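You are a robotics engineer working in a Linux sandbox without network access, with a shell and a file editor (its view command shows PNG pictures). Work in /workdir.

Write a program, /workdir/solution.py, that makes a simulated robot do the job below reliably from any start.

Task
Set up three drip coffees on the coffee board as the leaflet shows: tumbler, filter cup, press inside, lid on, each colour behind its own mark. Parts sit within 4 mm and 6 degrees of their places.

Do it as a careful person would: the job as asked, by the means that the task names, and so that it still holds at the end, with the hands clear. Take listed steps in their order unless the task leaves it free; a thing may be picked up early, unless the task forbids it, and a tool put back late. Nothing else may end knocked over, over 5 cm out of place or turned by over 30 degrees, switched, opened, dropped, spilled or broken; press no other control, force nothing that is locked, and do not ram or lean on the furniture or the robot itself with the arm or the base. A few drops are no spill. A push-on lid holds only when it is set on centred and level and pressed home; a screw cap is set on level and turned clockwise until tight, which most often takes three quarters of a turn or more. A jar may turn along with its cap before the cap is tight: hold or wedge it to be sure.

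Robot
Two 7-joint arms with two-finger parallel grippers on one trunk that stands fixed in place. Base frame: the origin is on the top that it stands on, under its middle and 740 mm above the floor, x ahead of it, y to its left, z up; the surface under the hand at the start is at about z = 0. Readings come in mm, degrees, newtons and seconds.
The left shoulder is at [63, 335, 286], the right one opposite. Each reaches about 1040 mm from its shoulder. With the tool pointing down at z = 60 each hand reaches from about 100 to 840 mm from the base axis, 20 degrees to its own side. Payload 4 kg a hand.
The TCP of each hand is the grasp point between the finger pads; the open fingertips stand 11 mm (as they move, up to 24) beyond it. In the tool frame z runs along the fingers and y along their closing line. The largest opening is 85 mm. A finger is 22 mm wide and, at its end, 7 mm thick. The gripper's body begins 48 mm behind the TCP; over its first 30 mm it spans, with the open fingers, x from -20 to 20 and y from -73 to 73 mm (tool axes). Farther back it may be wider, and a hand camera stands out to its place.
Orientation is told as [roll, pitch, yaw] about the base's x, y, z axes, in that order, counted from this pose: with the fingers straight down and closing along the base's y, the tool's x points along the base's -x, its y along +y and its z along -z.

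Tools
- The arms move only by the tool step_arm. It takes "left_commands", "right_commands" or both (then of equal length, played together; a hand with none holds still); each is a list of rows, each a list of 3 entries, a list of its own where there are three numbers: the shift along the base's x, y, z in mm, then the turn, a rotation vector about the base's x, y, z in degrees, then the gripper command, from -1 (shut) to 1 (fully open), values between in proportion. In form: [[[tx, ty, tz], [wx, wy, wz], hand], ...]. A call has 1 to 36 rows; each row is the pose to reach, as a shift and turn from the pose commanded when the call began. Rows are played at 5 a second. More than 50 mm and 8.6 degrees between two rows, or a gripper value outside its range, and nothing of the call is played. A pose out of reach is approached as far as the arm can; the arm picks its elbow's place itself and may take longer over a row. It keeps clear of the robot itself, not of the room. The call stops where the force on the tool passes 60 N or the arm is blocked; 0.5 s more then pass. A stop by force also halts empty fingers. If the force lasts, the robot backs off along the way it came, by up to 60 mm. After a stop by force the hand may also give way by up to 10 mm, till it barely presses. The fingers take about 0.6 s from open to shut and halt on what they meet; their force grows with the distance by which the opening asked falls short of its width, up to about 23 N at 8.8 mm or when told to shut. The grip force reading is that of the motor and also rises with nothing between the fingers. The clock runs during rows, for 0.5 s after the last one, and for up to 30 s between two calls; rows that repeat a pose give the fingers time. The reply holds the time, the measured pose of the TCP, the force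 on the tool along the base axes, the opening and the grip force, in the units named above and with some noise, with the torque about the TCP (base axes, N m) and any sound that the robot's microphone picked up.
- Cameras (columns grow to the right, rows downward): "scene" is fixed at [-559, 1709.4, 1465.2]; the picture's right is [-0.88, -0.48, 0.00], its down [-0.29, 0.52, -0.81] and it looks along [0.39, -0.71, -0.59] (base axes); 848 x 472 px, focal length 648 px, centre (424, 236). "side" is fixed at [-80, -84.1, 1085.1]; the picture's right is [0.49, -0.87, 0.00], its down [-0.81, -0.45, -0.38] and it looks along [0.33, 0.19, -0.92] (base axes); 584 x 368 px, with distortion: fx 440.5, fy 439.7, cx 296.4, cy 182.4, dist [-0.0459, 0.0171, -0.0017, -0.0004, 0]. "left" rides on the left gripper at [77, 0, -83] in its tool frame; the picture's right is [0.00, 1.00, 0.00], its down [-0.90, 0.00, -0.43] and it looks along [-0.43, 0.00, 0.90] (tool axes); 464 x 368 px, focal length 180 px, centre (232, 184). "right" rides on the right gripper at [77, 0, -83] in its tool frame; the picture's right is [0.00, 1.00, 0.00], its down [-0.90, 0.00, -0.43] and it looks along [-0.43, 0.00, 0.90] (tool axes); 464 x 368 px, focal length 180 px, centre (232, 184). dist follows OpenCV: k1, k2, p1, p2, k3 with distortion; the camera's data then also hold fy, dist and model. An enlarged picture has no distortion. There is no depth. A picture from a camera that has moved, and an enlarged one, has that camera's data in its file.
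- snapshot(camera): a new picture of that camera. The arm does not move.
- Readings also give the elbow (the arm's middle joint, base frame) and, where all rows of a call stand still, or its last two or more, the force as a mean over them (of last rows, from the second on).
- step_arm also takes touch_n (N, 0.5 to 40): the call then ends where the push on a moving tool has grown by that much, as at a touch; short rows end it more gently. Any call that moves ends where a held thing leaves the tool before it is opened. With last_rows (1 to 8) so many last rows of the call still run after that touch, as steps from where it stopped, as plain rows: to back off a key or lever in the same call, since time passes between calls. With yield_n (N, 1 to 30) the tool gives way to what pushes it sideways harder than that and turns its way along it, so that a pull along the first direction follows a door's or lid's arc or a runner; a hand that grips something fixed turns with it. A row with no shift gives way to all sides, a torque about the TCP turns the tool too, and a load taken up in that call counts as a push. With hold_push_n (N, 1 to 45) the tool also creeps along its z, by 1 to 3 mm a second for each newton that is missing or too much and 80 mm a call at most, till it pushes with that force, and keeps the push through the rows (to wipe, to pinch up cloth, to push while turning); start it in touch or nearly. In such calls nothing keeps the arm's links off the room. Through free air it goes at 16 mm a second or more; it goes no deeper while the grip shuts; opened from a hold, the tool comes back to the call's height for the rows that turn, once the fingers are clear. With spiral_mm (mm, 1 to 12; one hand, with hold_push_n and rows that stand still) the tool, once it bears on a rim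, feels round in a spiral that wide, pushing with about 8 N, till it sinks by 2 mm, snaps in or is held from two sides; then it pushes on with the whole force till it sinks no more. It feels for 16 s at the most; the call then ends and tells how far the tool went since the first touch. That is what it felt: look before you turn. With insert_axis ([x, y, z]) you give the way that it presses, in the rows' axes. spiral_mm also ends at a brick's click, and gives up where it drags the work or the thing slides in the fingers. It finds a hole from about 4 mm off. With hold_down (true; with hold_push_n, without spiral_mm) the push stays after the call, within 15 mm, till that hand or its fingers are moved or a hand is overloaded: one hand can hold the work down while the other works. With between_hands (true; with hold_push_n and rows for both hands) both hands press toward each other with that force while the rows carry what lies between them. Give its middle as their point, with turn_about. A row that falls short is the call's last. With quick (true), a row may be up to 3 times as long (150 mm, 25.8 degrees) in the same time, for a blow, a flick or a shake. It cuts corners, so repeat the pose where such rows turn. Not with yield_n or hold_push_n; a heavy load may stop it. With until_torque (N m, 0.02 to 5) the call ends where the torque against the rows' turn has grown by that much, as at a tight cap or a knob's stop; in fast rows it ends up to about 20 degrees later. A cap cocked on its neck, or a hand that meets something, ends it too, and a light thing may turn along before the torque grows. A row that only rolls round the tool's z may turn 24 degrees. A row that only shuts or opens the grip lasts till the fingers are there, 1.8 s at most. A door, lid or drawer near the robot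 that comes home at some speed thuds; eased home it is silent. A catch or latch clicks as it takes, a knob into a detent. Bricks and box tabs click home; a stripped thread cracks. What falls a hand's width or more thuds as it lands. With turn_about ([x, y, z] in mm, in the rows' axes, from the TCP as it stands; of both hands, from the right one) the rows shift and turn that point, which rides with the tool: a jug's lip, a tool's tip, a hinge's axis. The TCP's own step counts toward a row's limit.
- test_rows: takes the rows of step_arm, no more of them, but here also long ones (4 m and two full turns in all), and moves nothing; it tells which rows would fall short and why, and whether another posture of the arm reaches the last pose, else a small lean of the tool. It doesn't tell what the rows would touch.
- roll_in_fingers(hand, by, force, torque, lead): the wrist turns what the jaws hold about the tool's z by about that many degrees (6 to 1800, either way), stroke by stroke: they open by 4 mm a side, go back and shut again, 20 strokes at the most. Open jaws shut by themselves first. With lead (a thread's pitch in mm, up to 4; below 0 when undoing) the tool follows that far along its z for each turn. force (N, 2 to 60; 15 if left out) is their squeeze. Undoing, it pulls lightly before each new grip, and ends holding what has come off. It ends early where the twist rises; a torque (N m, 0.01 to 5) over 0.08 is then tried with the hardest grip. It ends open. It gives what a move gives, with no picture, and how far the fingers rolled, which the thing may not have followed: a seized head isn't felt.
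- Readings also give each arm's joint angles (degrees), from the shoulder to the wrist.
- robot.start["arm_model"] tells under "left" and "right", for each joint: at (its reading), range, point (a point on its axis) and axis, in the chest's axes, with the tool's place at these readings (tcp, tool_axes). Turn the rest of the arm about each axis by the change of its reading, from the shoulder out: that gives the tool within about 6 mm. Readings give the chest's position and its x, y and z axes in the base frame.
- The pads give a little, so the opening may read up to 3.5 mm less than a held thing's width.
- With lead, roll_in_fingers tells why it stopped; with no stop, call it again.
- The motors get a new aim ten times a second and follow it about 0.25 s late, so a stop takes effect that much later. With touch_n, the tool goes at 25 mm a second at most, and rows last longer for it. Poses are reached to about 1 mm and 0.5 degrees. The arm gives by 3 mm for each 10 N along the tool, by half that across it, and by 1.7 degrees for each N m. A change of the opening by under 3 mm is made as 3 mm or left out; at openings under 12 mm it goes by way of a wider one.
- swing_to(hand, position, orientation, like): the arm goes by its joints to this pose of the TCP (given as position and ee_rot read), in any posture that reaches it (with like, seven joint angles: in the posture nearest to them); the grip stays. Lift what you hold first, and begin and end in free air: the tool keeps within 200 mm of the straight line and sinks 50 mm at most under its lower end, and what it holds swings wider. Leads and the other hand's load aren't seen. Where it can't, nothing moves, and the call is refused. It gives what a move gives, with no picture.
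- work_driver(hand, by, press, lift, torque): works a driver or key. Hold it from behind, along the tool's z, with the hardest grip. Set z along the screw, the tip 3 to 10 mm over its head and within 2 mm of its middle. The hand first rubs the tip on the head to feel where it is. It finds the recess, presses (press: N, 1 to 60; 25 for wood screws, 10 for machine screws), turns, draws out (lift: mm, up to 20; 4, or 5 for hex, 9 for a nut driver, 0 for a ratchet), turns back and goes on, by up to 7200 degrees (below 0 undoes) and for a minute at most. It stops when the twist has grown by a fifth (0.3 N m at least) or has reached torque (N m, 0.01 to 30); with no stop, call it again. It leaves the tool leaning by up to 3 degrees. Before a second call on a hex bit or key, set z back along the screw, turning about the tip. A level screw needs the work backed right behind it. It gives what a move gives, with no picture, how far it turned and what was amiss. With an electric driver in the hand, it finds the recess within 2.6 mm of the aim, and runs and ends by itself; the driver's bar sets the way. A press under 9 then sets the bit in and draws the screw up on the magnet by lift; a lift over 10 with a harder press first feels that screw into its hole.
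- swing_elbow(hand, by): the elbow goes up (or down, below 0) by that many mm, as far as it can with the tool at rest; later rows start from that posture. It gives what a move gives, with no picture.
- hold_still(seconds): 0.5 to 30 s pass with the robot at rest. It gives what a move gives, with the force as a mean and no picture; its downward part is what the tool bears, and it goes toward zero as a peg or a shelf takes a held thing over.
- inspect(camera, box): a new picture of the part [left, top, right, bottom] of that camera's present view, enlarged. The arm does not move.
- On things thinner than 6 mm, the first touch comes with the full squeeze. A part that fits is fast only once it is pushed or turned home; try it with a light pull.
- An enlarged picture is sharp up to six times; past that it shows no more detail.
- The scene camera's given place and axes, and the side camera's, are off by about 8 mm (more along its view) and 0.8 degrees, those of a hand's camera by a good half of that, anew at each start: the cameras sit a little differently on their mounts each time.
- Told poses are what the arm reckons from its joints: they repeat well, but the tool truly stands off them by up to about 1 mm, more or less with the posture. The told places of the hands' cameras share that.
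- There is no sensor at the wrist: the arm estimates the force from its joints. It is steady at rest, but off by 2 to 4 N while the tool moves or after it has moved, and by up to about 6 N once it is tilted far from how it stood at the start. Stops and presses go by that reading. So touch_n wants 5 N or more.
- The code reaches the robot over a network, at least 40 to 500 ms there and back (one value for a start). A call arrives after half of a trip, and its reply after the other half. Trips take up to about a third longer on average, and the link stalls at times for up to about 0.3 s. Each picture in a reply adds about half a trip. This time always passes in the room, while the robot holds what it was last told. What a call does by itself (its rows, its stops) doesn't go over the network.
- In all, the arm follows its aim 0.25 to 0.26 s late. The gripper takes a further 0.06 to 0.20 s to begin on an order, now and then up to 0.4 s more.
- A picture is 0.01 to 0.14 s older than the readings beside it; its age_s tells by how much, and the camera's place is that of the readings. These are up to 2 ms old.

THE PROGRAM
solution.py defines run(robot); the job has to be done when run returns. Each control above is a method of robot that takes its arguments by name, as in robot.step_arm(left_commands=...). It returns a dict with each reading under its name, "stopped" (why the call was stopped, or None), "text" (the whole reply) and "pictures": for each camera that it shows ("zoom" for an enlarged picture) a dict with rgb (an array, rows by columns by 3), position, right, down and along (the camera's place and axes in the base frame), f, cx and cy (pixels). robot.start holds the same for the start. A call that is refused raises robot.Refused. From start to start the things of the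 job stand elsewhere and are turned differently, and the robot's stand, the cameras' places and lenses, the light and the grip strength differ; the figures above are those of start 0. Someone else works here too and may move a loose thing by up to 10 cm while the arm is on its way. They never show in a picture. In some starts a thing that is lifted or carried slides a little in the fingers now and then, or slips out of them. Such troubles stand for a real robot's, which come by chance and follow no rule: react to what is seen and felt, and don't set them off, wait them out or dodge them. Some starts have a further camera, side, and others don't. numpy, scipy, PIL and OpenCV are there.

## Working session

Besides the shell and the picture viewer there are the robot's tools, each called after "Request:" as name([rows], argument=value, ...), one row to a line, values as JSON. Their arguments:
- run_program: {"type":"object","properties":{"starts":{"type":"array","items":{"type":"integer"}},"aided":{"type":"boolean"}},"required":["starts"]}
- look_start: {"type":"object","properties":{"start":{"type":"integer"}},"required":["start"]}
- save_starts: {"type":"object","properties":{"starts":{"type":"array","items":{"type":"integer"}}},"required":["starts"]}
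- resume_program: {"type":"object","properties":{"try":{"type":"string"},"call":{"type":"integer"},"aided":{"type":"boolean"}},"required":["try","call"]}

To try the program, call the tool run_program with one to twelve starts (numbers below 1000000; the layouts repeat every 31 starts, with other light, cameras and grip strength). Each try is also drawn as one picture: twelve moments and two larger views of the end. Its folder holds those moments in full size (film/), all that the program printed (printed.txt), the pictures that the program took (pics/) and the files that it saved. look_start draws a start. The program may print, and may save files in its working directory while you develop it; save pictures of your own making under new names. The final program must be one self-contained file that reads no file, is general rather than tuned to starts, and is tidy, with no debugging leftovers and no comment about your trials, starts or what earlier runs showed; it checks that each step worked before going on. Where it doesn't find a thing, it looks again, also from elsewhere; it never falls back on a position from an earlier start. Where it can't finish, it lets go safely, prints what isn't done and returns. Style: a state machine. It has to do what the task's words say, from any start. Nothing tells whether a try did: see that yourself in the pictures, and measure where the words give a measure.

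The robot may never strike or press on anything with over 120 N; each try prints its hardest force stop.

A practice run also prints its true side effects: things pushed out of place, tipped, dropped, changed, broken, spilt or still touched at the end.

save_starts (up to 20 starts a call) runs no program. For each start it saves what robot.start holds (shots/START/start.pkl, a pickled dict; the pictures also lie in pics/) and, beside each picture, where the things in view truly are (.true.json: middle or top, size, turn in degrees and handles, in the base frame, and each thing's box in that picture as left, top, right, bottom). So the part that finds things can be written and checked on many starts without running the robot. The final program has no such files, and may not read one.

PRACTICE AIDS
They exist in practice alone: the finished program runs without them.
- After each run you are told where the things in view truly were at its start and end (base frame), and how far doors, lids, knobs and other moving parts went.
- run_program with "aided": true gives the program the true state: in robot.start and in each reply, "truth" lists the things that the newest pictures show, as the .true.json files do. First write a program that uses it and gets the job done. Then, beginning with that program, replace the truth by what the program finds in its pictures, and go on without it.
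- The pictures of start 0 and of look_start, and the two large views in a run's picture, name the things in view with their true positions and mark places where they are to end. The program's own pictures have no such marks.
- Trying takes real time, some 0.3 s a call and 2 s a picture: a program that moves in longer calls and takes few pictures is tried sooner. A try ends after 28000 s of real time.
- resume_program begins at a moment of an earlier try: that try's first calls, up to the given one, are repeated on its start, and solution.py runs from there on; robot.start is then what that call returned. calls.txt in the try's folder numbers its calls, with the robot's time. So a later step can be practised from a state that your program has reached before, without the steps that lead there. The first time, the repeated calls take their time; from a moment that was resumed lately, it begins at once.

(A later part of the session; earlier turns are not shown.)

View /workdir/runs/010_start2/film.png

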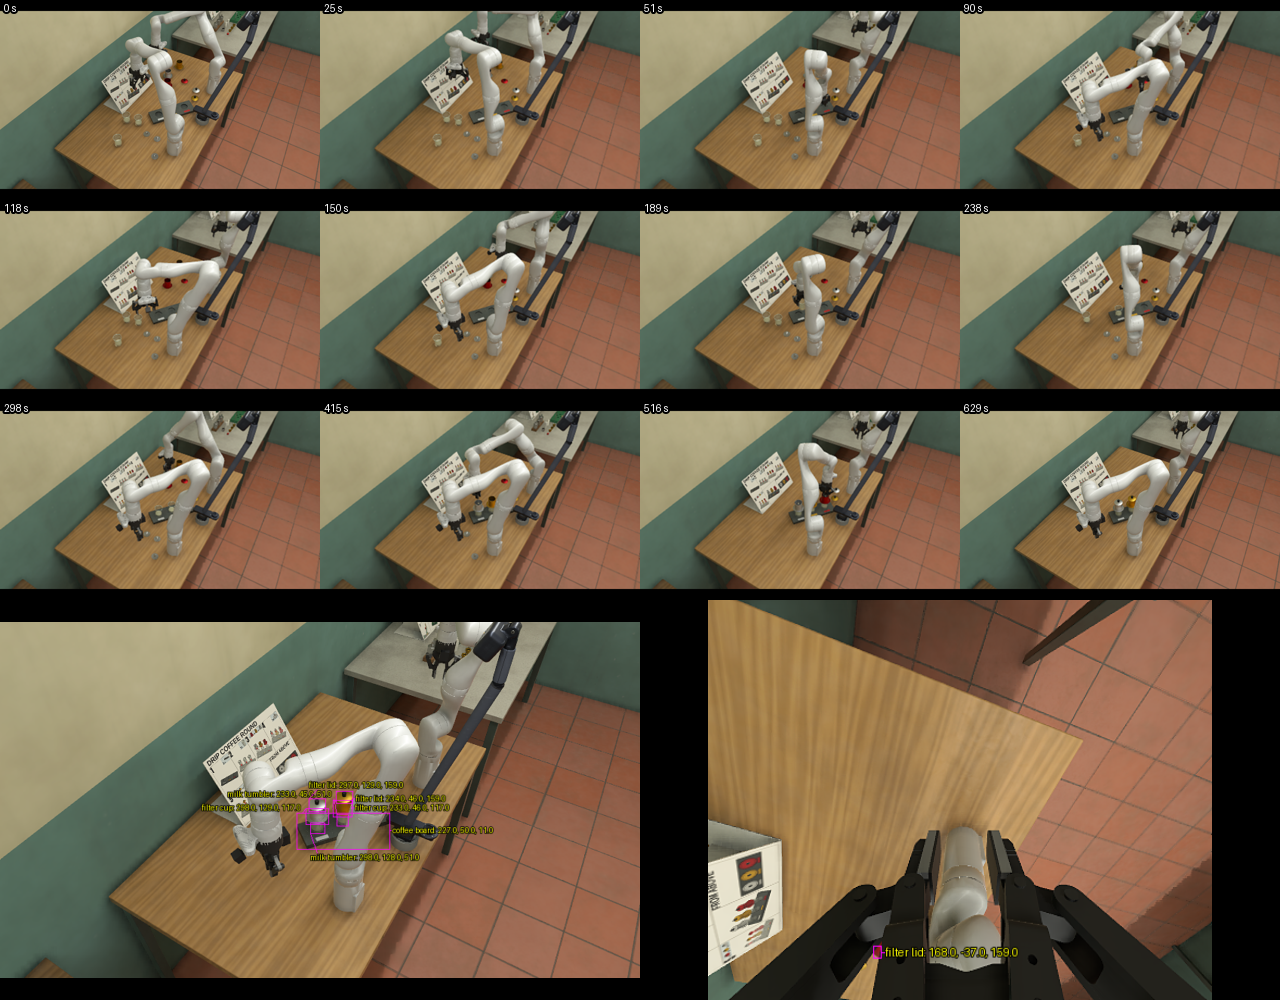

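```bash
cd /workdir && wc -l src/* && cat build.sh && cat src/a_head.py src/b_arm.py
```

```text
  177 src/a_head.py
  243 src/b_arm.py
  240 src/c_room.py
   98 src/d_view.py
  119 src/e_find.py
  234 src/f_fit.py
  388 src/g_job.py
 1499 total
#!/bin/bash
cd /workdir; cat src/[a-h]_*.py > solution.py
[ "$1" = final ] || cat dev.py >> solution.py
python -c "import solution" && wc -l solution.py
"""Set up three drip coffees on the coffee board, in the leaflet's order.

The hand cameras find the room and the parts and are calibrated on the board.
Every part is measured before it is taken, again in the fingers, and once more
in its place.  Lengths are in mm and angles in degrees, in the base frame.
A tool pose is [x, y, z, yaw, lean]: the lean is about the closing line, so the
pads always stand upright.
"""
import itertools
from dataclasses import dataclass, field

import cv2
import numpy as np
from scipy import ndimage
from scipy.optimize import least_squares
from scipy.spatial.transform import Rotation

# ---------------------------------------------------------------- the things


@dataclass(frozen=True, eq=False)
class Kind:
    """A round part.  Heights count from its underside."""
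    name: str
    height: float
    radius: float
    outline: tuple      # (radius, from height, to height) of the cylinders that enclose it
    rings: tuple        # (radius, height, look) of the circles seen from above
    seat: float         # height of its underside over the table when it is in place
    entry: float        # how far it sinks into what takes it
    width: float        # what the fingers close on
    pinch: float        # height of the middle of the fingertips when they hold it
    wide: float         # opening to take it
    release: float      # opening to let it go
    coloured: bool


TUMBLER = Kind("tumbler", 78.0, 29.0, ((29.0, 0.0, 78.0),),
               ((27.55, 77.9, "line"), (23.05, 22.7, "fall")),
               12.0, 10.0, 57.3, 42.0, 85.0, 74.0, False)
CUP = Kind("cup", 66.0, 41.0, ((41.0, 5.0, 8.0), (28.0, 0.0, 65.0)),
           ((25.45, 65.8, "rise"), (28.2, 65.8, "step"), (39.1, 8.6, "groove")),
           84.0, 6.0, 57.0, 30.0, 85.0, 74.0, True)
PRESS = Kind("press", 29.0, 23.5, ((23.5, 0.0, 4.0), (7.2, 0.0, 28.5)),
             ((23.55, 4.0, "fall"), (6.05, 29.0, "step"), (19.7, 4.0, "holes"), (14.55, 4.0, "holes")),
             112.5, 37.5, 14.2, 19.0, 36.0, 19.0, False)
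LID = Kind("lid", 30.0, 30.0, ((30.0, 0.0, 7.5), (18.0, 0.0, 12.0), (8.4, 0.0, 29.5)),
           ((30.2, 7.5, "step"), (7.1, 29.8, "step")),
           144.0, 6.0, 16.3, 17.0, 38.0, 30.0, True)
ORDER = (TUMBLER, CUP, PRESS, LID)
COLOURS = ("silver", "gold", "red")
CUP_BORE, CUP_BED = 25.4, 28.0

BOARD_HALF = np.array([170.0, 55.0])
BOARD_TOP = 22.0
RECESSES = np.array([[-105.0, 8.0], [0.0, 8.0], [105.0, 8.0]])
RECESS_RADIUS = 26.15
MARKS = np.array([[-105.0, -41.0], [0.0, -41.0], [105.0, -41.0]])
MARK_HALF = np.array([24.1, 8.1])

LEAFLET_HALF = np.array([210.0, 96.5])
LEAFLET_TOP = 265.0
LEAFLET_RUN = 134.0


@dataclass(eq=False)
class Part:
    kind: Kind
    colour: str
    foot: np.ndarray                    # middle of its underside
    axis: np.ndarray = field(default_factory=lambda: np.array([0.0, 0.0, 1.0]))
    slot: int = None                    # the stack that it stands in

    @property
    def name(self):
        return f"{self.colour} {self.kind.name}" if self.kind.coloured else self.kind.name

    @property
    def tilt(self):
        return float(np.degrees(np.arccos(np.clip(self.axis[2], -1, 1))))

    @property
    def middle(self):
        return self.foot + self.axis * self.kind.height / 2


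class Trouble(Exception):
    """A step did not go as it should."""


# ------------------------------------------------------------------ geometry

UP = np.array([0.0, 0.0, 1.0])


def norm(v):
    return np.linalg.norm(v, axis=-1)


def unit(v):
    return v / np.maximum(norm(v), 1e-9)[..., None]


def dot(a, b):
    return (a * b).sum(-1)


def wrap(angle):
    return (angle + 180.0) % 360.0 - 180.0


def heading(angle):
    a = np.radians(angle)
    return np.stack([np.cos(a), np.sin(a), np.zeros_like(a)], -1)


def bearing(v):
    return np.degrees(np.arctan2(v[..., 1], v[..., 0]))


def grid(*axes):
    return np.stack(np.meshgrid(*axes, indexing="ij"), -1).reshape(-1, len(axes)).astype(float)


def to_base(frame, points):
    """Points given in a level frame [x, y, yaw], in the base frame."""
    frame = np.asarray(frame, float)[..., None, :]
    along, across = heading(frame[..., 2]), heading(frame[..., 2] + 90.0)
    return (frame * [1, 1, 0] + along * points[..., :1] + across * points[..., 1:2]
            + UP * points[..., 2:])


def to_frame(frame, points):
    d = points - [frame[0], frame[1], 0.0]
    return np.stack([d @ heading(frame[2]), d @ heading(frame[2] + 90.0), d[..., 2]], -1)


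def at_height(xy, z):
    xy = np.asarray(xy, float)[..., :2]
    return np.concatenate([xy, np.full(xy.shape[:-1] + (1,), float(z))], -1)


def box_gap(points, low, high):
    d = np.maximum(np.asarray(low) - points, points - np.asarray(high))
    return norm(np.maximum(d, 0)) + np.minimum(d.max(-1), 0)


def rod_gap(points, a, b):
    t = np.clip(dot(points - a, b - a) / dot(b - a, b - a), 0, 1)
    return norm(points - a - t[..., None] * (b - a))


def part_gap(points, part):
    d = points - part.foot
    along = d @ part.axis
    out = norm(d - along[..., None] * part.axis)
    return np.min([box_gap(np.stack([out, along], -1), (-r, low), (r, high))
                   for r, low, high in part.kind.outline], 0)


def within(points, part):
    """Whether points lie in a part's solid."""
    d = points - part.foot
    along = d @ part.axis
    hollow = (part.kind is CUP) & (along > CUP_BED) & (norm(d - along[..., None] * part.axis) < CUP_BORE)
    return (part_gap(points, part) < -0.3) & ~hollow


def circle(foot, axis, radius, height, count):
    """Points of a circle round an axis, and their outward directions."""
    foot, axis = np.asarray(foot, float)[..., None, :], np.asarray(axis, float)[..., None, :]
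    u = unit(np.cross(axis, [0.6, 0.64, 0.48]))
    a = np.arange(count)[:, None] * 2 * np.pi / count
    out = u * np.cos(a) + np.cross(axis, u) * np.sin(a)
    return foot + height * axis + radius * out, out


# ------------------------------------------------------------------ the arms

DOWN = np.diag([-1.0, 1.0, -1.0])
LENS = np.array([77.0, 0.0, -83.0])
LENS_AXES = Rotation.from_euler("xyz", [-25.5, 0.0, 90.0], degrees=True).as_matrix()
FULL_OPEN = 85.0
SPAN = (250.0, 724.0)                   # usable distances from shoulder to wrist
MAST = ((np.array([0.0, 0.0, -40.0]), np.array([0.0, 0.0, 30.0]), 52.0),
        (np.array([-12.0, 0.0, 100.0]), np.array([-240.0, 0.0, 1020.0]), 24.0))
MAST_BRACKET = ((-110.0, -27.0, 40.0), (74.0, 27.0, 108.0))


def tool_axes(poses):
    """The tool's x, y and z axes as columns."""
    ahead, lean = heading(poses[..., 3]), np.radians(poses[..., 4:5])
    return np.stack([np.sin(lean) * UP - np.cos(lean) * ahead, heading(poses[..., 3] + 90.0),
                     -np.sin(lean) * ahead - np.cos(lean) * UP], -1)


def pose_from(position, axes):
    return np.array([*position, bearing(axes[:, 1]) - 90.0,
                     np.degrees(np.arctan2(axes[2, 0], -axes[2, 2]))])


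def moved(poses, shift):
    return np.concatenate([poses[..., :3] + shift, poses[..., 3:]], -1)


def from_tool(poses, points):
    return poses[..., None, :3] + points @ np.swapaxes(tool_axes(poses), -1, -2)


def in_view(poses, point):
    """Whether a point lies well inside the picture, above the fingers."""
    d = ((point - poses[..., :3])[..., None, :] @ tool_axes(poses))[..., 0, :] - LENS
    right, down, along = np.moveaxis(d @ LENS_AXES, -1, 0)
    return (np.abs(right) < 0.75 * along) & (down > -0.66 * along) & (down < 0.03 * along)


def fingertip(opening):
    """How far the fingertips stand beyond the TCP."""
    return np.sqrt(57.15 ** 2 - (opening / 2 - 5.6) ** 2) - 32.7


def hand_balls(opening):
    """Balls [x, y, z, radius] in the tool frame that enclose the hand."""
    tip, pad, share = fingertip(opening), opening / 2, opening / FULL_OPEN
    finger = [(x, pad + 6.5, tip - back, r) for x in (-5, 5)
              for back, r in ((6, 7.5), (17, 8.5), (30, 8.5))]
    finger += [(0, pad + 20, tip - 48, 16), (0, 42 + 22 * share, -40 - 20 * share, 17),
               (0, 52 + 9 * share, -60 - 24 * share, 17), (0, 18, -72, 26), (62, 28, -149, 23)]
    body = [(0, 0, -115, 42), (0, 0, -155, 44), (0, 0, -195, 46), (0, 0, -235, 48),
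            (0, 0, -275, 52), (0, 0, -310, 62), (-40, 0, -100, 27), (82, 0, -96, 25),
            (55, 0, -115, 18), (62, 0, -149, 23)]
    return np.array(finger + [(x, -y, z, r) for x, y, z, r in finger] + body, float)


@dataclass(eq=False)
class Hold:
    """A part as it sits in the fingers, in the tool frame."""
    part: Part
    foot: np.ndarray
    axis: np.ndarray

    @classmethod
    def planned(cls, part, lean):
        """The hold that results from taking an upright part with this lean."""
        kind, a = part.kind, np.radians(lean)
        axis = np.array([np.sin(a), 0.0, -np.cos(a)])
        if kind.width > 30:
            return cls(part, np.array([0, 0, fingertip(kind.width) - 19]) - axis * (kind.pinch + 19), axis)
        rise = max(0.0, 9.0 * abs(np.sin(a)) - 1.5)
        return cls(part, np.array([0, 0, fingertip(kind.width) - 5]) - axis * (kind.pinch + 5 + rise), axis)

    @property
    def lean(self):
        """The lean of the tool that holds the part upright."""
        return float(np.degrees(np.arctan2(self.axis[0], -self.axis[2])))

    def pose(self, foot, yaw):
        """The tool poses at which the part stands upright on this foot."""
        yaw = np.asarray(yaw, float)
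        poses = np.stack([0 * yaw] * 3 + [yaw, self.lean + 0 * yaw], -1)
        return moved(poses, foot - tool_axes(poses) @ self.foot)

    def balls(self):
        points = [circle(self.foot, self.axis, r - 4, z, 12 if r > 10 else 3)[0]
                  for r, low, high in self.part.kind.outline
                  for z in np.linspace(low + 2, high - 2, 1 + int((high - low) // 25))]
        return np.pad(np.concatenate(points), ((0, 0), (0, 1)), constant_values=4.5)


class Arm:
    """One arm: its postures and the rows that move it."""

    def __init__(self, robot, name):
        self.robot, self.name = robot, name
        model = robot.start["arm_model"][name]
        joints = np.array(model["point"]) + robot.start["chest position"]
        self.shoulder = np.array([*joints[0, :2], joints[1, 2]])
        self.upper, self.fore = norm(joints[3] - joints[1]), norm(joints[5] - joints[3])
        self.hand = norm(np.array(model["tcp"]) - model["point"][5])
        self.roll_sign = np.sign(np.dot(model["axis"][6], model["tool_axes"][2]))
        picture = robot.start.get("pictures", {}).get(name, {"f": 179.5, "rgb": np.zeros((368, 464))})
        self.focal, self.picture = picture["f"], np.array(picture["rgb"].shape[1::-1], float)
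        self.mount = np.zeros(6)        # how the camera sits off its told place
        self.wood = np.zeros(3)         # the tones of the table in its pictures
        self.asked = FULL_OPEN
        self.hold = None
        self.rest = None
        self.read(robot.start)
        self.aim = self.position, self.axes

    def read(self, reply):
        key = self.name + "_"
        self.position = np.array(reply[key + "position"])
        self.axes = Rotation.from_euler("xyz", reply[key + "ee_rot"], degrees=True).as_matrix() @ DOWN
        self.pose = pose_from(self.position, self.axes)
        self.opening = reply[key + "opening"]
        self.force = np.array(reply[key + "wrist_force"])
        self.elbow = np.array(reply[key + "elbow"])
        self.roll = self.roll_sign * reply[key + "joint angles"][6]

    def rods(self, pose=None):
        """The arm as rods (from, to, radius), as it stands or at a pose."""
        elbow = self.elbow if pose is None else self.posture(pose)["elbow"]
        pose = self.pose if pose is None else pose
        wrist, palm, lens = from_tool(pose, np.array([[0, 0, -self.hand], [0, 0, -50], [70, 0, -120]]))
        return [(self.shoulder * [1, 1, 0], self.shoulder, 50.0), (self.shoulder, elbow, 66.0),
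                (elbow, wrist, 62.0), (wrist, palm, 62.0), (palm, lens, 62.0)]

    def posture(self, poses):
        """The posture with the elbow up: places, span, wrist bend, twist and roll."""
        axes = tool_axes(poses)
        wrist = poses[..., :3] - self.hand * axes[..., 2]
        d = wrist - self.shoulder
        span, out = norm(d), heading(bearing(d))
        s = np.clip(span, self.upper - self.fore + 1, self.upper + self.fore - 0.1)
        rise = (np.arctan2(d[..., 2], norm(d[..., :2]))
                + np.arccos((self.upper ** 2 + s ** 2 - self.fore ** 2) / (2 * self.upper * s)))
        elbow = self.shoulder + self.upper * (np.cos(rise)[..., None] * out + np.sin(rise)[..., None] * UP)
        fore, side = unit(wrist - elbow), np.cross(UP, out)
        hinge = unit(np.cross(fore, axes[..., 2]))
        return {"wrist": wrist, "elbow": elbow, "span": span, "radius": norm(d[..., :2]),
                "bend": np.degrees(np.arccos(np.clip(dot(fore, axes[..., 2]), -1, 1))),
                "twist": np.degrees(np.arccos(np.clip(dot(hinge, side), -1, 1))),
                "roll": np.degrees(np.arctan2(-dot(hinge, axes[..., 0]), -dot(hinge, axes[..., 1])))}

    def strain(self, poses):
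        """Zero in easy postures, growing towards the joints' ends, infinite past them."""
        p = self.posture(poses)
        roll = np.abs(p["roll"])
        excess = np.stack([(285 - p["span"]) / (285 - SPAN[0]), (p["span"] - 680) / (SPAN[1] - 680),
                           (24 - p["bend"]) / 15, (p["bend"] - 98) / 14, (p["twist"] - 35) / 50,
                           (roll - 105) / 55, (170 - p["radius"]) / 70])
        return np.where(excess.max(0) > 1, np.inf, (np.maximum(excess, 0) ** 2).sum(0))

    def passes(self, poses):
        """Whether the joints can follow these poses."""
        p = self.posture(poses)
        return (p["bend"].min() >= min(7.0, p["bend"][0]) and p["bend"].max() < 115 and p["twist"].max() < 100
                and p["radius"].min() > 90 and np.abs(p["roll"][len(poses) // 8:]).max() < 172)

    def polar(self, pose):
        """A pose as the wrist's bearing and radius, height, yaw from that bearing, lean."""
        posture = self.posture(pose)
        d, roll = posture["wrist"] - self.shoulder, self.roll if pose is self.pose else posture["roll"]
        turn = wrap(pose[3] - bearing(d) + 180.0 + roll) - 180.0 - roll
        return np.array([bearing(d), norm(d[:2]), pose[2], turn, pose[4]])

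    def sweep(self, a, b):
        """The poses on the way between two polar poses, kept within reach."""
        count = 2 + int(np.max(np.abs(b - a) / [2.0, 12.0, 12.0, 6.0, 3.0]))
        angle, radius, z, turn, lean = np.linspace(a, b, count).T
        rise = z + self.hand * np.cos(np.radians(lean)) - self.shoulder[2]
        limits = [np.sqrt(np.maximum(span ** 2 - rise ** 2, 0)) for span in (SPAN[0] + 0.1, SPAN[1] - 0.1)]
        wrist = self.shoulder + heading(angle) * np.clip(radius, *limits)[:, None] + UP * rise[:, None]
        poses = np.column_stack([wrist, angle + turn, lean])
        return moved(poses, self.hand * tool_axes(poses)[..., 2])

    def rows(self, poses):
        shifts = poses[:, :3] - self.aim[0]
        turns = Rotation.from_matrix(tool_axes(poses) @ self.aim[1].T).as_rotvec(degrees=True)
        for before, turn in zip(turns, turns[1:]):
            if norm(turn - before) > 180:
                turn -= 360.0 * unit(turn)
        grip = float(np.clip(2 * self.asked / FULL_OPEN - 1, -1, 1))
        return [[s.tolist(), t.tolist(), grip] for s, t in zip(shifts, turns)]

    def reaches(self, legs):
        """Whether the robot itself finds every pose of these legs within reach."""
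        poses = np.concatenate(legs)
        rows = self.rows(poses[np.unique(np.linspace(0, len(poses) - 1, 30).round().astype(int))])
        try:
            return "fall short" not in self.robot.test_rows(**{self.name + "_commands": rows})["text"]
        except self.robot.Refused:
            return True

    def play(self, poses, **options):
        """Play one call; returns why it was stopped, or None."""
        reply = self.robot.step_arm(**{self.name + "_commands": self.rows(poses)}, **options)
        self.read(reply)
        goal, axes = poses[-1, :3], tool_axes(poses[-1])
        share = 1.0 if reply["stopped"] or norm(self.position - goal) > 3 else 0.3
        slack = Rotation.from_matrix(self.axes @ axes.T).as_rotvec()
        self.aim = goal + share * (self.position - goal), Rotation.from_rotvec(share * slack).as_matrix() @ axes
        return reply["stopped"]

    def follow(self, poses, speed, **options):
        """Follow dense poses at this speed (mm a second), easing in and out."""
        poses = np.vstack([pose_from(*self.aim), poses])
        poses[:, 3] = np.unwrap(poses[:, 3], period=360.0)
        steps = np.diff(poses, axis=0)
        effort = np.maximum(norm(steps[:, :3]) / (speed / 5), norm(steps[:, 3:]) / min(7.5, speed / 20))
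        along = np.concatenate([[0.0], np.cumsum(effort + 1e-6)])
        cuts = np.linspace(0, along[-1], 2 + int(along[-1] // 22))
        for begin, end in zip(cuts, cuts[1:]):
            n = int(np.ceil(end - begin)) + 2
            pace = np.minimum(np.minimum(np.arange(1, n + 1), np.arange(n, 0, -1)), 3.0)
            marks = begin + (end - begin) * np.append(np.cumsum(pace), pace.sum()) / pace.sum()
            stop = self.play(np.column_stack([np.interp(marks, along, c) for c in poses.T]), **options)
            if stop:
                return stop
        return None

    def line(self, goal, speed, **options):
        """Go straight to a pose nearby."""
        return self.follow(goal[None], speed, **options)

    def fingers(self, opening):
        """Drive the fingers to an opening with the arm at rest."""
        self.asked = opening
        return self.play(np.tile(pose_from(*self.aim), (4, 1)))

    def raise_elbow(self):
        if self.posture(self.pose)["elbow"][2] - self.elbow[2] > 6:
            try:
                self.read(self.robot.swing_elbow(hand=self.name, by=150))
            except self.robot.Refused:
                return
            self.aim = self.position, self.axes
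```

```bash
cd /workdir && cat src/c_room.py
```

```text
# ------------------------------------------------------- the room and the ways

YAWS = np.arange(0.0, 360.0, 15.0)
LEANS = (0.0, -8.0, 8.0, -15.0, 15.0, -22.0, 22.0, -28.0, 28.0, -34.0, 34.0, -40.0)
LEAST_GAP = 4.0
OVERHEAD = 340.0                        # a height of the TCP that clears all on the table


@dataclass(eq=False)
class Plan:
    """How one part is taken, and where it goes."""
    cost: float
    arm: Arm
    hold: Hold
    yaw: float
    foot: np.ndarray
    slot: int


class Room:
    """What is known to stand about, and the poses and ways that keep clear of it."""

    def __init__(self, arms):
        self.arms = arms
        self.wall = None                # bearing and distance of the table's edge at the wall
        self.leaflet = None             # [x, y, yaw], its y axis pointing to its back
        self.board = None               # [x, y, yaw], its y axis pointing away from the marks
        self.marks = None               # the colour of each mark
        self.table = None               # a polygon that is known to be table
        self.parts = []

    def other(self, arm):
        return next(a for a in self.arms if a is not arm)

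    def slot(self, index, z=0.0):
        return to_base(self.board, at_height(RECESSES, z))[index]

    def stack(self, index):
        return sorted((part for part in self.parts if part.slot == index), key=lambda part: part.kind.seat)

    def move_board(self, frame):
        """Take the board, and what stands on it, to be at a new frame."""
        for part in self.parts:
            if part.slot is not None:
                part.foot = to_base(frame, to_frame(self.board, part.foot)[None])[0]
        self.board = frame

    def leaflet_gap(self, points):
        local = to_frame(self.leaflet, points)
        face = unit(np.array([0.0, -LEAFLET_TOP, LEAFLET_RUN]))
        return np.maximum(box_gap(local, (*-LEAFLET_HALF, -50.0), (*LEAFLET_HALF, LEAFLET_TOP)),
                          (local + [0.0, LEAFLET_HALF[1], 0.0]) @ face)

    def gap(self, points, skip=()):
        """Distance of points from the furniture, the mast and the parts."""
        gaps = [box_gap(points, *MAST_BRACKET)] + [rod_gap(points, a, b) - r for a, b, r in MAST]
        if self.wall is not None:
            gaps.append(self.wall[1] - 15.0 - points @ heading(self.wall[0]))
        if self.leaflet is not None:
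            gaps.append(self.leaflet_gap(points) - 8.0)
        if self.board is not None and "board" not in skip:
            gaps.append(box_gap(to_frame(self.board, points), (*-BOARD_HALF, -50.0), (*BOARD_HALF, BOARD_TOP)))
        gaps += [part_gap(points, part) for part in self.parts if part not in skip]
        return np.min(gaps, 0)

    def clearance(self, arm, poses, opening, hold=None, skip=(), resting=False):
        """The least distance of the arm and its load from anything else, for each pose.

        With resting, the other arm is taken to stand at its place of rest.
        """
        balls = hand_balls(opening)
        hand = len(balls)
        if hold is not None:
            balls, skip = np.vstack([balls, hold.balls()]), (*skip, hold.part)
        points, radii = from_tool(poses, balls[:, :3]), balls[:, 3]
        p = arm.posture(poses)
        wrist, elbow = p["wrist"][..., None, :], p["elbow"][..., None, :]
        own = np.minimum(rod_gap(points, arm.shoulder * [1, 1, 0], arm.shoulder) - 48.0,
                         rod_gap(points, arm.shoulder, elbow) - 58.0) - radii
        table = points[..., :hand, 2] - radii[:hand] + 8.0
        share = np.linspace(0, 0.75, 4)[:, None]
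        points = np.concatenate([points, elbow + share * (wrist - elbow),
                                 elbow + share[1:] * (arm.shoulder - elbow)], -2)
        radii = np.concatenate([radii, np.full(7, 80.0)])
        other = self.other(arm)
        rods = other.rods(other.rest if resting else None)
        gaps = np.min([self.gap(points, skip)] + [rod_gap(points, a, b) - r for a, b, r in rods], 0)
        return np.min([(gaps - radii).min(-1), own.min(-1), table.min(-1)], 0)

    def cost(self, arm, poses, opening, **known):
        """How awkward poses are; infinite where they are out of reach or not clear."""
        cost = arm.strain(poses)
        within = np.isfinite(cost)
        if within.any():
            gap = self.clearance(arm, poses[within], opening, **known)
            cost[within] += np.where(gap < LEAST_GAP, np.inf, 2.0 * np.clip(1 - gap / 35.0, 0, 1) ** 2)
        return cost

    def ways(self, arm, start, goal, opening, **known):
        """Clear ways (up, across, down) between two poses, the best first."""
        ends = self.clearance(arm, np.array([start, goal]), opening, **known)
        start, end = arm.polar(start), arm.polar(goal)
        middle = float(bearing(heading(end[0]) + heading(start[0]) + heading(0.0) * 1.5))
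        start[0], end[0] = middle + wrap(start[0] - middle), middle + wrap(end[0] - middle)
        low = max(start[2], end[2])
        found = []
        for rise, bulge, draw in itertools.product((0, 25, 50, 80, 120, 160, 210, 270), (0, 70, -70, 150), (0, 1)):
            if rise and low + rise > 420.0 or draw and not bulge:
                continue
            corners = np.array([start, start, (start + end) / 2, end, end])
            corners[1:4, 2] = low + rise
            corners[2 - draw:3 + draw, 1] += bulge
            legs = [arm.sweep(a, b) for a, b in zip(corners, corners[1:])]
            legs = [legs[0], np.vstack(legs[1:3]), legs[3]]
            poses = np.vstack(legs)
            if not arm.passes(poses):
                continue
            gap = self.clearance(arm, poses, opening, **known)
            marks = from_tool(poses, np.array([np.zeros(3), LENS]))
            wanted = np.min([ends[i] - 1 + 0.15 * norm(marks - marks[i]).max(-1) for i in (0, -1)], 0).clip(None, 30.0)
            if (gap >= np.minimum(wanted, 8.0)).all():
                price = rise / 60 + abs(bulge) / 70 + 2 * draw + np.max(wanted - gap).clip(0) / 3
                legs = [leg for leg in legs if np.ptp(leg, axis=0).max() > 0.3]
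                if price < 0.9:
                    yield legs
                else:
                    found.append((price, legs))
        for _, legs in sorted(found, key=lambda way: way[0]):
            yield legs

    def choose_rest(self, arm):
        """A pose of rest, folded up high and turned away from the work."""
        angles = np.arange(-150.0, 151.0, 10.0)
        poses = np.column_stack([at_height(arm.shoulder + 250.0 * heading(angles), OVERHEAD + 20),
                                 angles - 180.0, 0 * angles])
        away = np.abs(angles - np.sign(arm.shoulder[1]) * 65.0)
        if self.wall is not None:
            away += np.where(poses[:, :3] @ heading(self.wall[0]) > self.wall[1] - 170.0, 500.0, 0.0)
        away += np.where(np.abs(poses[:, 1]) < abs(arm.shoulder[1]), 300.0, 0.0)
        return poses[np.argmin(away)]

    def viewpoints(self, arm, point, height, turn=None):
        """Poses at about this height that show a point from above, the best first."""
        dx, dy, lift, yaw = grid(*[(-160, -80, -40, 0, 40, 80, 160)] * 2, (0, 60, 130), YAWS).T
        poses = np.column_stack([point[0] + dx, point[1] + dy, height + lift, yaw, 0 * yaw])
        poses = poses[in_view(poses, point)]
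        sight = unit(from_tool(poses, LENS[None])[:, 0] - point)
        price = 12.0 * (1 - sight[:, 2]) + (poses[:, 2] - height) / 70
        roll = arm.posture(poses)["roll"]
        price += np.abs(roll - arm.roll) / 300 if turn is None else np.abs(roll - turn) / 25
        best = np.argsort(price + arm.strain(poses))[:400]
        price = price[best] + self.cost(arm, poses[best], FULL_OPEN, resting=True)
        return [poses[best[i]] for i in np.argsort(price)[:12] if np.isfinite(price[i])]

    def taking(self, hold, yaws):
        """Poses to take a part at: hovering, and round it."""
        grasp = hold.pose(hold.part.foot, yaws)
        return moved(grasp, UP * (hold.part.kind.height - hold.part.kind.pinch + 38.0)), grasp

    def setting(self, hold, foot, yaws):
        """Poses to set a part down at: with the place in sight, just over it, and down."""
        kind = hold.part.kind
        down = hold.pose(foot, yaws)
        entry = kind.entry if foot[2] > 1 else 0.0
        pose = hold.pose(np.zeros(3), 180.0)
        lens = from_tool(pose, LENS[None])[0]
        slope = min((lens[0] - r) / (lens[2] - low) for r, low, _ in kind.outline)
        aside = max(0.0, lens[0] - slope * (lens[2] + 32.0) + 30.0)
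        sight = moved(down, UP * (entry + 32.0) + aside * heading(yaws))
        return sight, moved(down, UP * (entry + 10.0)), down

    def taking_costs(self, arm, hold, **known):
        part = hold.part
        skip = (part, *(self.stack(part.slot) if part.slot is not None else ()))
        hover, grasp = self.taking(hold, YAWS)
        opening = part.kind.wide if part.slot is None else part.kind.release
        poses = np.array([hover, (hover + grasp) / 2, grasp])
        return self.cost(arm, poses, opening, skip=skip, **known).max(0)

    def setting_costs(self, arm, hold, foot, slot, **known):
        skip = ("board", *self.stack(slot)) if slot is not None else ()
        sight, over, down = self.setting(hold, foot, YAWS)
        kind = hold.part.kind
        passing = moved(over, UP * 22.0)
        carried = self.cost(arm, np.array([sight, (sight + passing) / 2, passing]), kind.width, hold=hold,
                            skip=skip, **known).max(0)
        opened = self.cost(arm, np.array([moved(down, UP * 70.0), over, down]), kind.release,
                           skip=(*skip, hold.part), **known).max(0)
        return np.maximum(carried, opened)

    def grasps(self, part, foot, slot):
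        """Ways to bring a part to a foot, as (cost, arm, hold, yaw to take, yaw to set), the best first."""
        found = []
        for arm, lean in itertools.product(self.arms, LEANS):
            if part.kind is PRESS and (slot is not None or part.slot is not None) and abs(lean) > 10:
                continue
            hold = Hold.planned(part, lean)
            take = self.taking_costs(arm, hold, resting=True)
            if np.isfinite(take).any():
                put = self.setting_costs(arm, hold, foot, slot, resting=True)
                roll = np.abs(arm.posture(hold.pose(part.foot, YAWS))["roll"])
                across = max(0.0, -part.foot[1] / arm.shoulder[1])
                total = take + put.min() + (lean / 22.0) ** 2 + roll / 900.0 + 3.0 * across
                found += [(total[i], arm, hold, YAWS[i], YAWS[put.argmin()])
                          for i in np.argsort(total)[:3] if np.isfinite(total[i])]
        return sorted(found, key=lambda way: way[0])

    def plan(self, part, foot, slot):
        """The best of these for which there is a clear way there and on, or None."""
        for cost, arm, hold, yaw, onward in self.grasps(part, foot, slot)[:12]:
            hover, _ = self.taking(hold, yaw)
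            sight, _, _ = self.setting(hold, foot, onward)
            there = self.ways(arm, arm.rest, hover, part.kind.wide, resting=True)
            on = self.ways(arm, hover, sight, part.kind.width, hold=hold, resting=True)
            if next(there, None) is not None and next(on, None) is not None:
                return Plan(cost, arm, hold, yaw, foot, slot)
        return None

    def free_spots(self, part):
        """Free places on the table, among the things that stand on it, the nearest first."""
        spots = at_height(grid(np.arange(100, 700, 40), np.arange(-700, 700, 40)), 0.0)
        inside = np.array([cv2.pointPolygonTest(self.table, spot[:2], True) > 0 for spot in spots])
        bases = np.min([norm(spots - arm.shoulder * [1, 1, 0]) for arm in self.arms], 0)
        free = self.gap(spots + 15.0 * UP, (part,)) - part.kind.radius
        price = norm(spots - part.foot) / 150 + 3 * np.clip(1 - free / 90, 0, 1) + np.clip(330 - bases, 0, None) / 25
        return [spots[i] for i in np.argsort(price) if inside[i] and free[i] > 30]

    def plan_by_stages(self, part, foot, slot):
        """Bring a part to a free spot from which it can go on to its place."""
        for spot in self.free_spots(part)[:40:2]:
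            origin = part.foot, part.slot
            part.foot, part.slot = spot, None
            onward = self.plan(part, foot, slot)
            part.foot, part.slot = origin
            plan = onward and self.plan(part, spot, None)
            if plan:
                return plan
        return None
```

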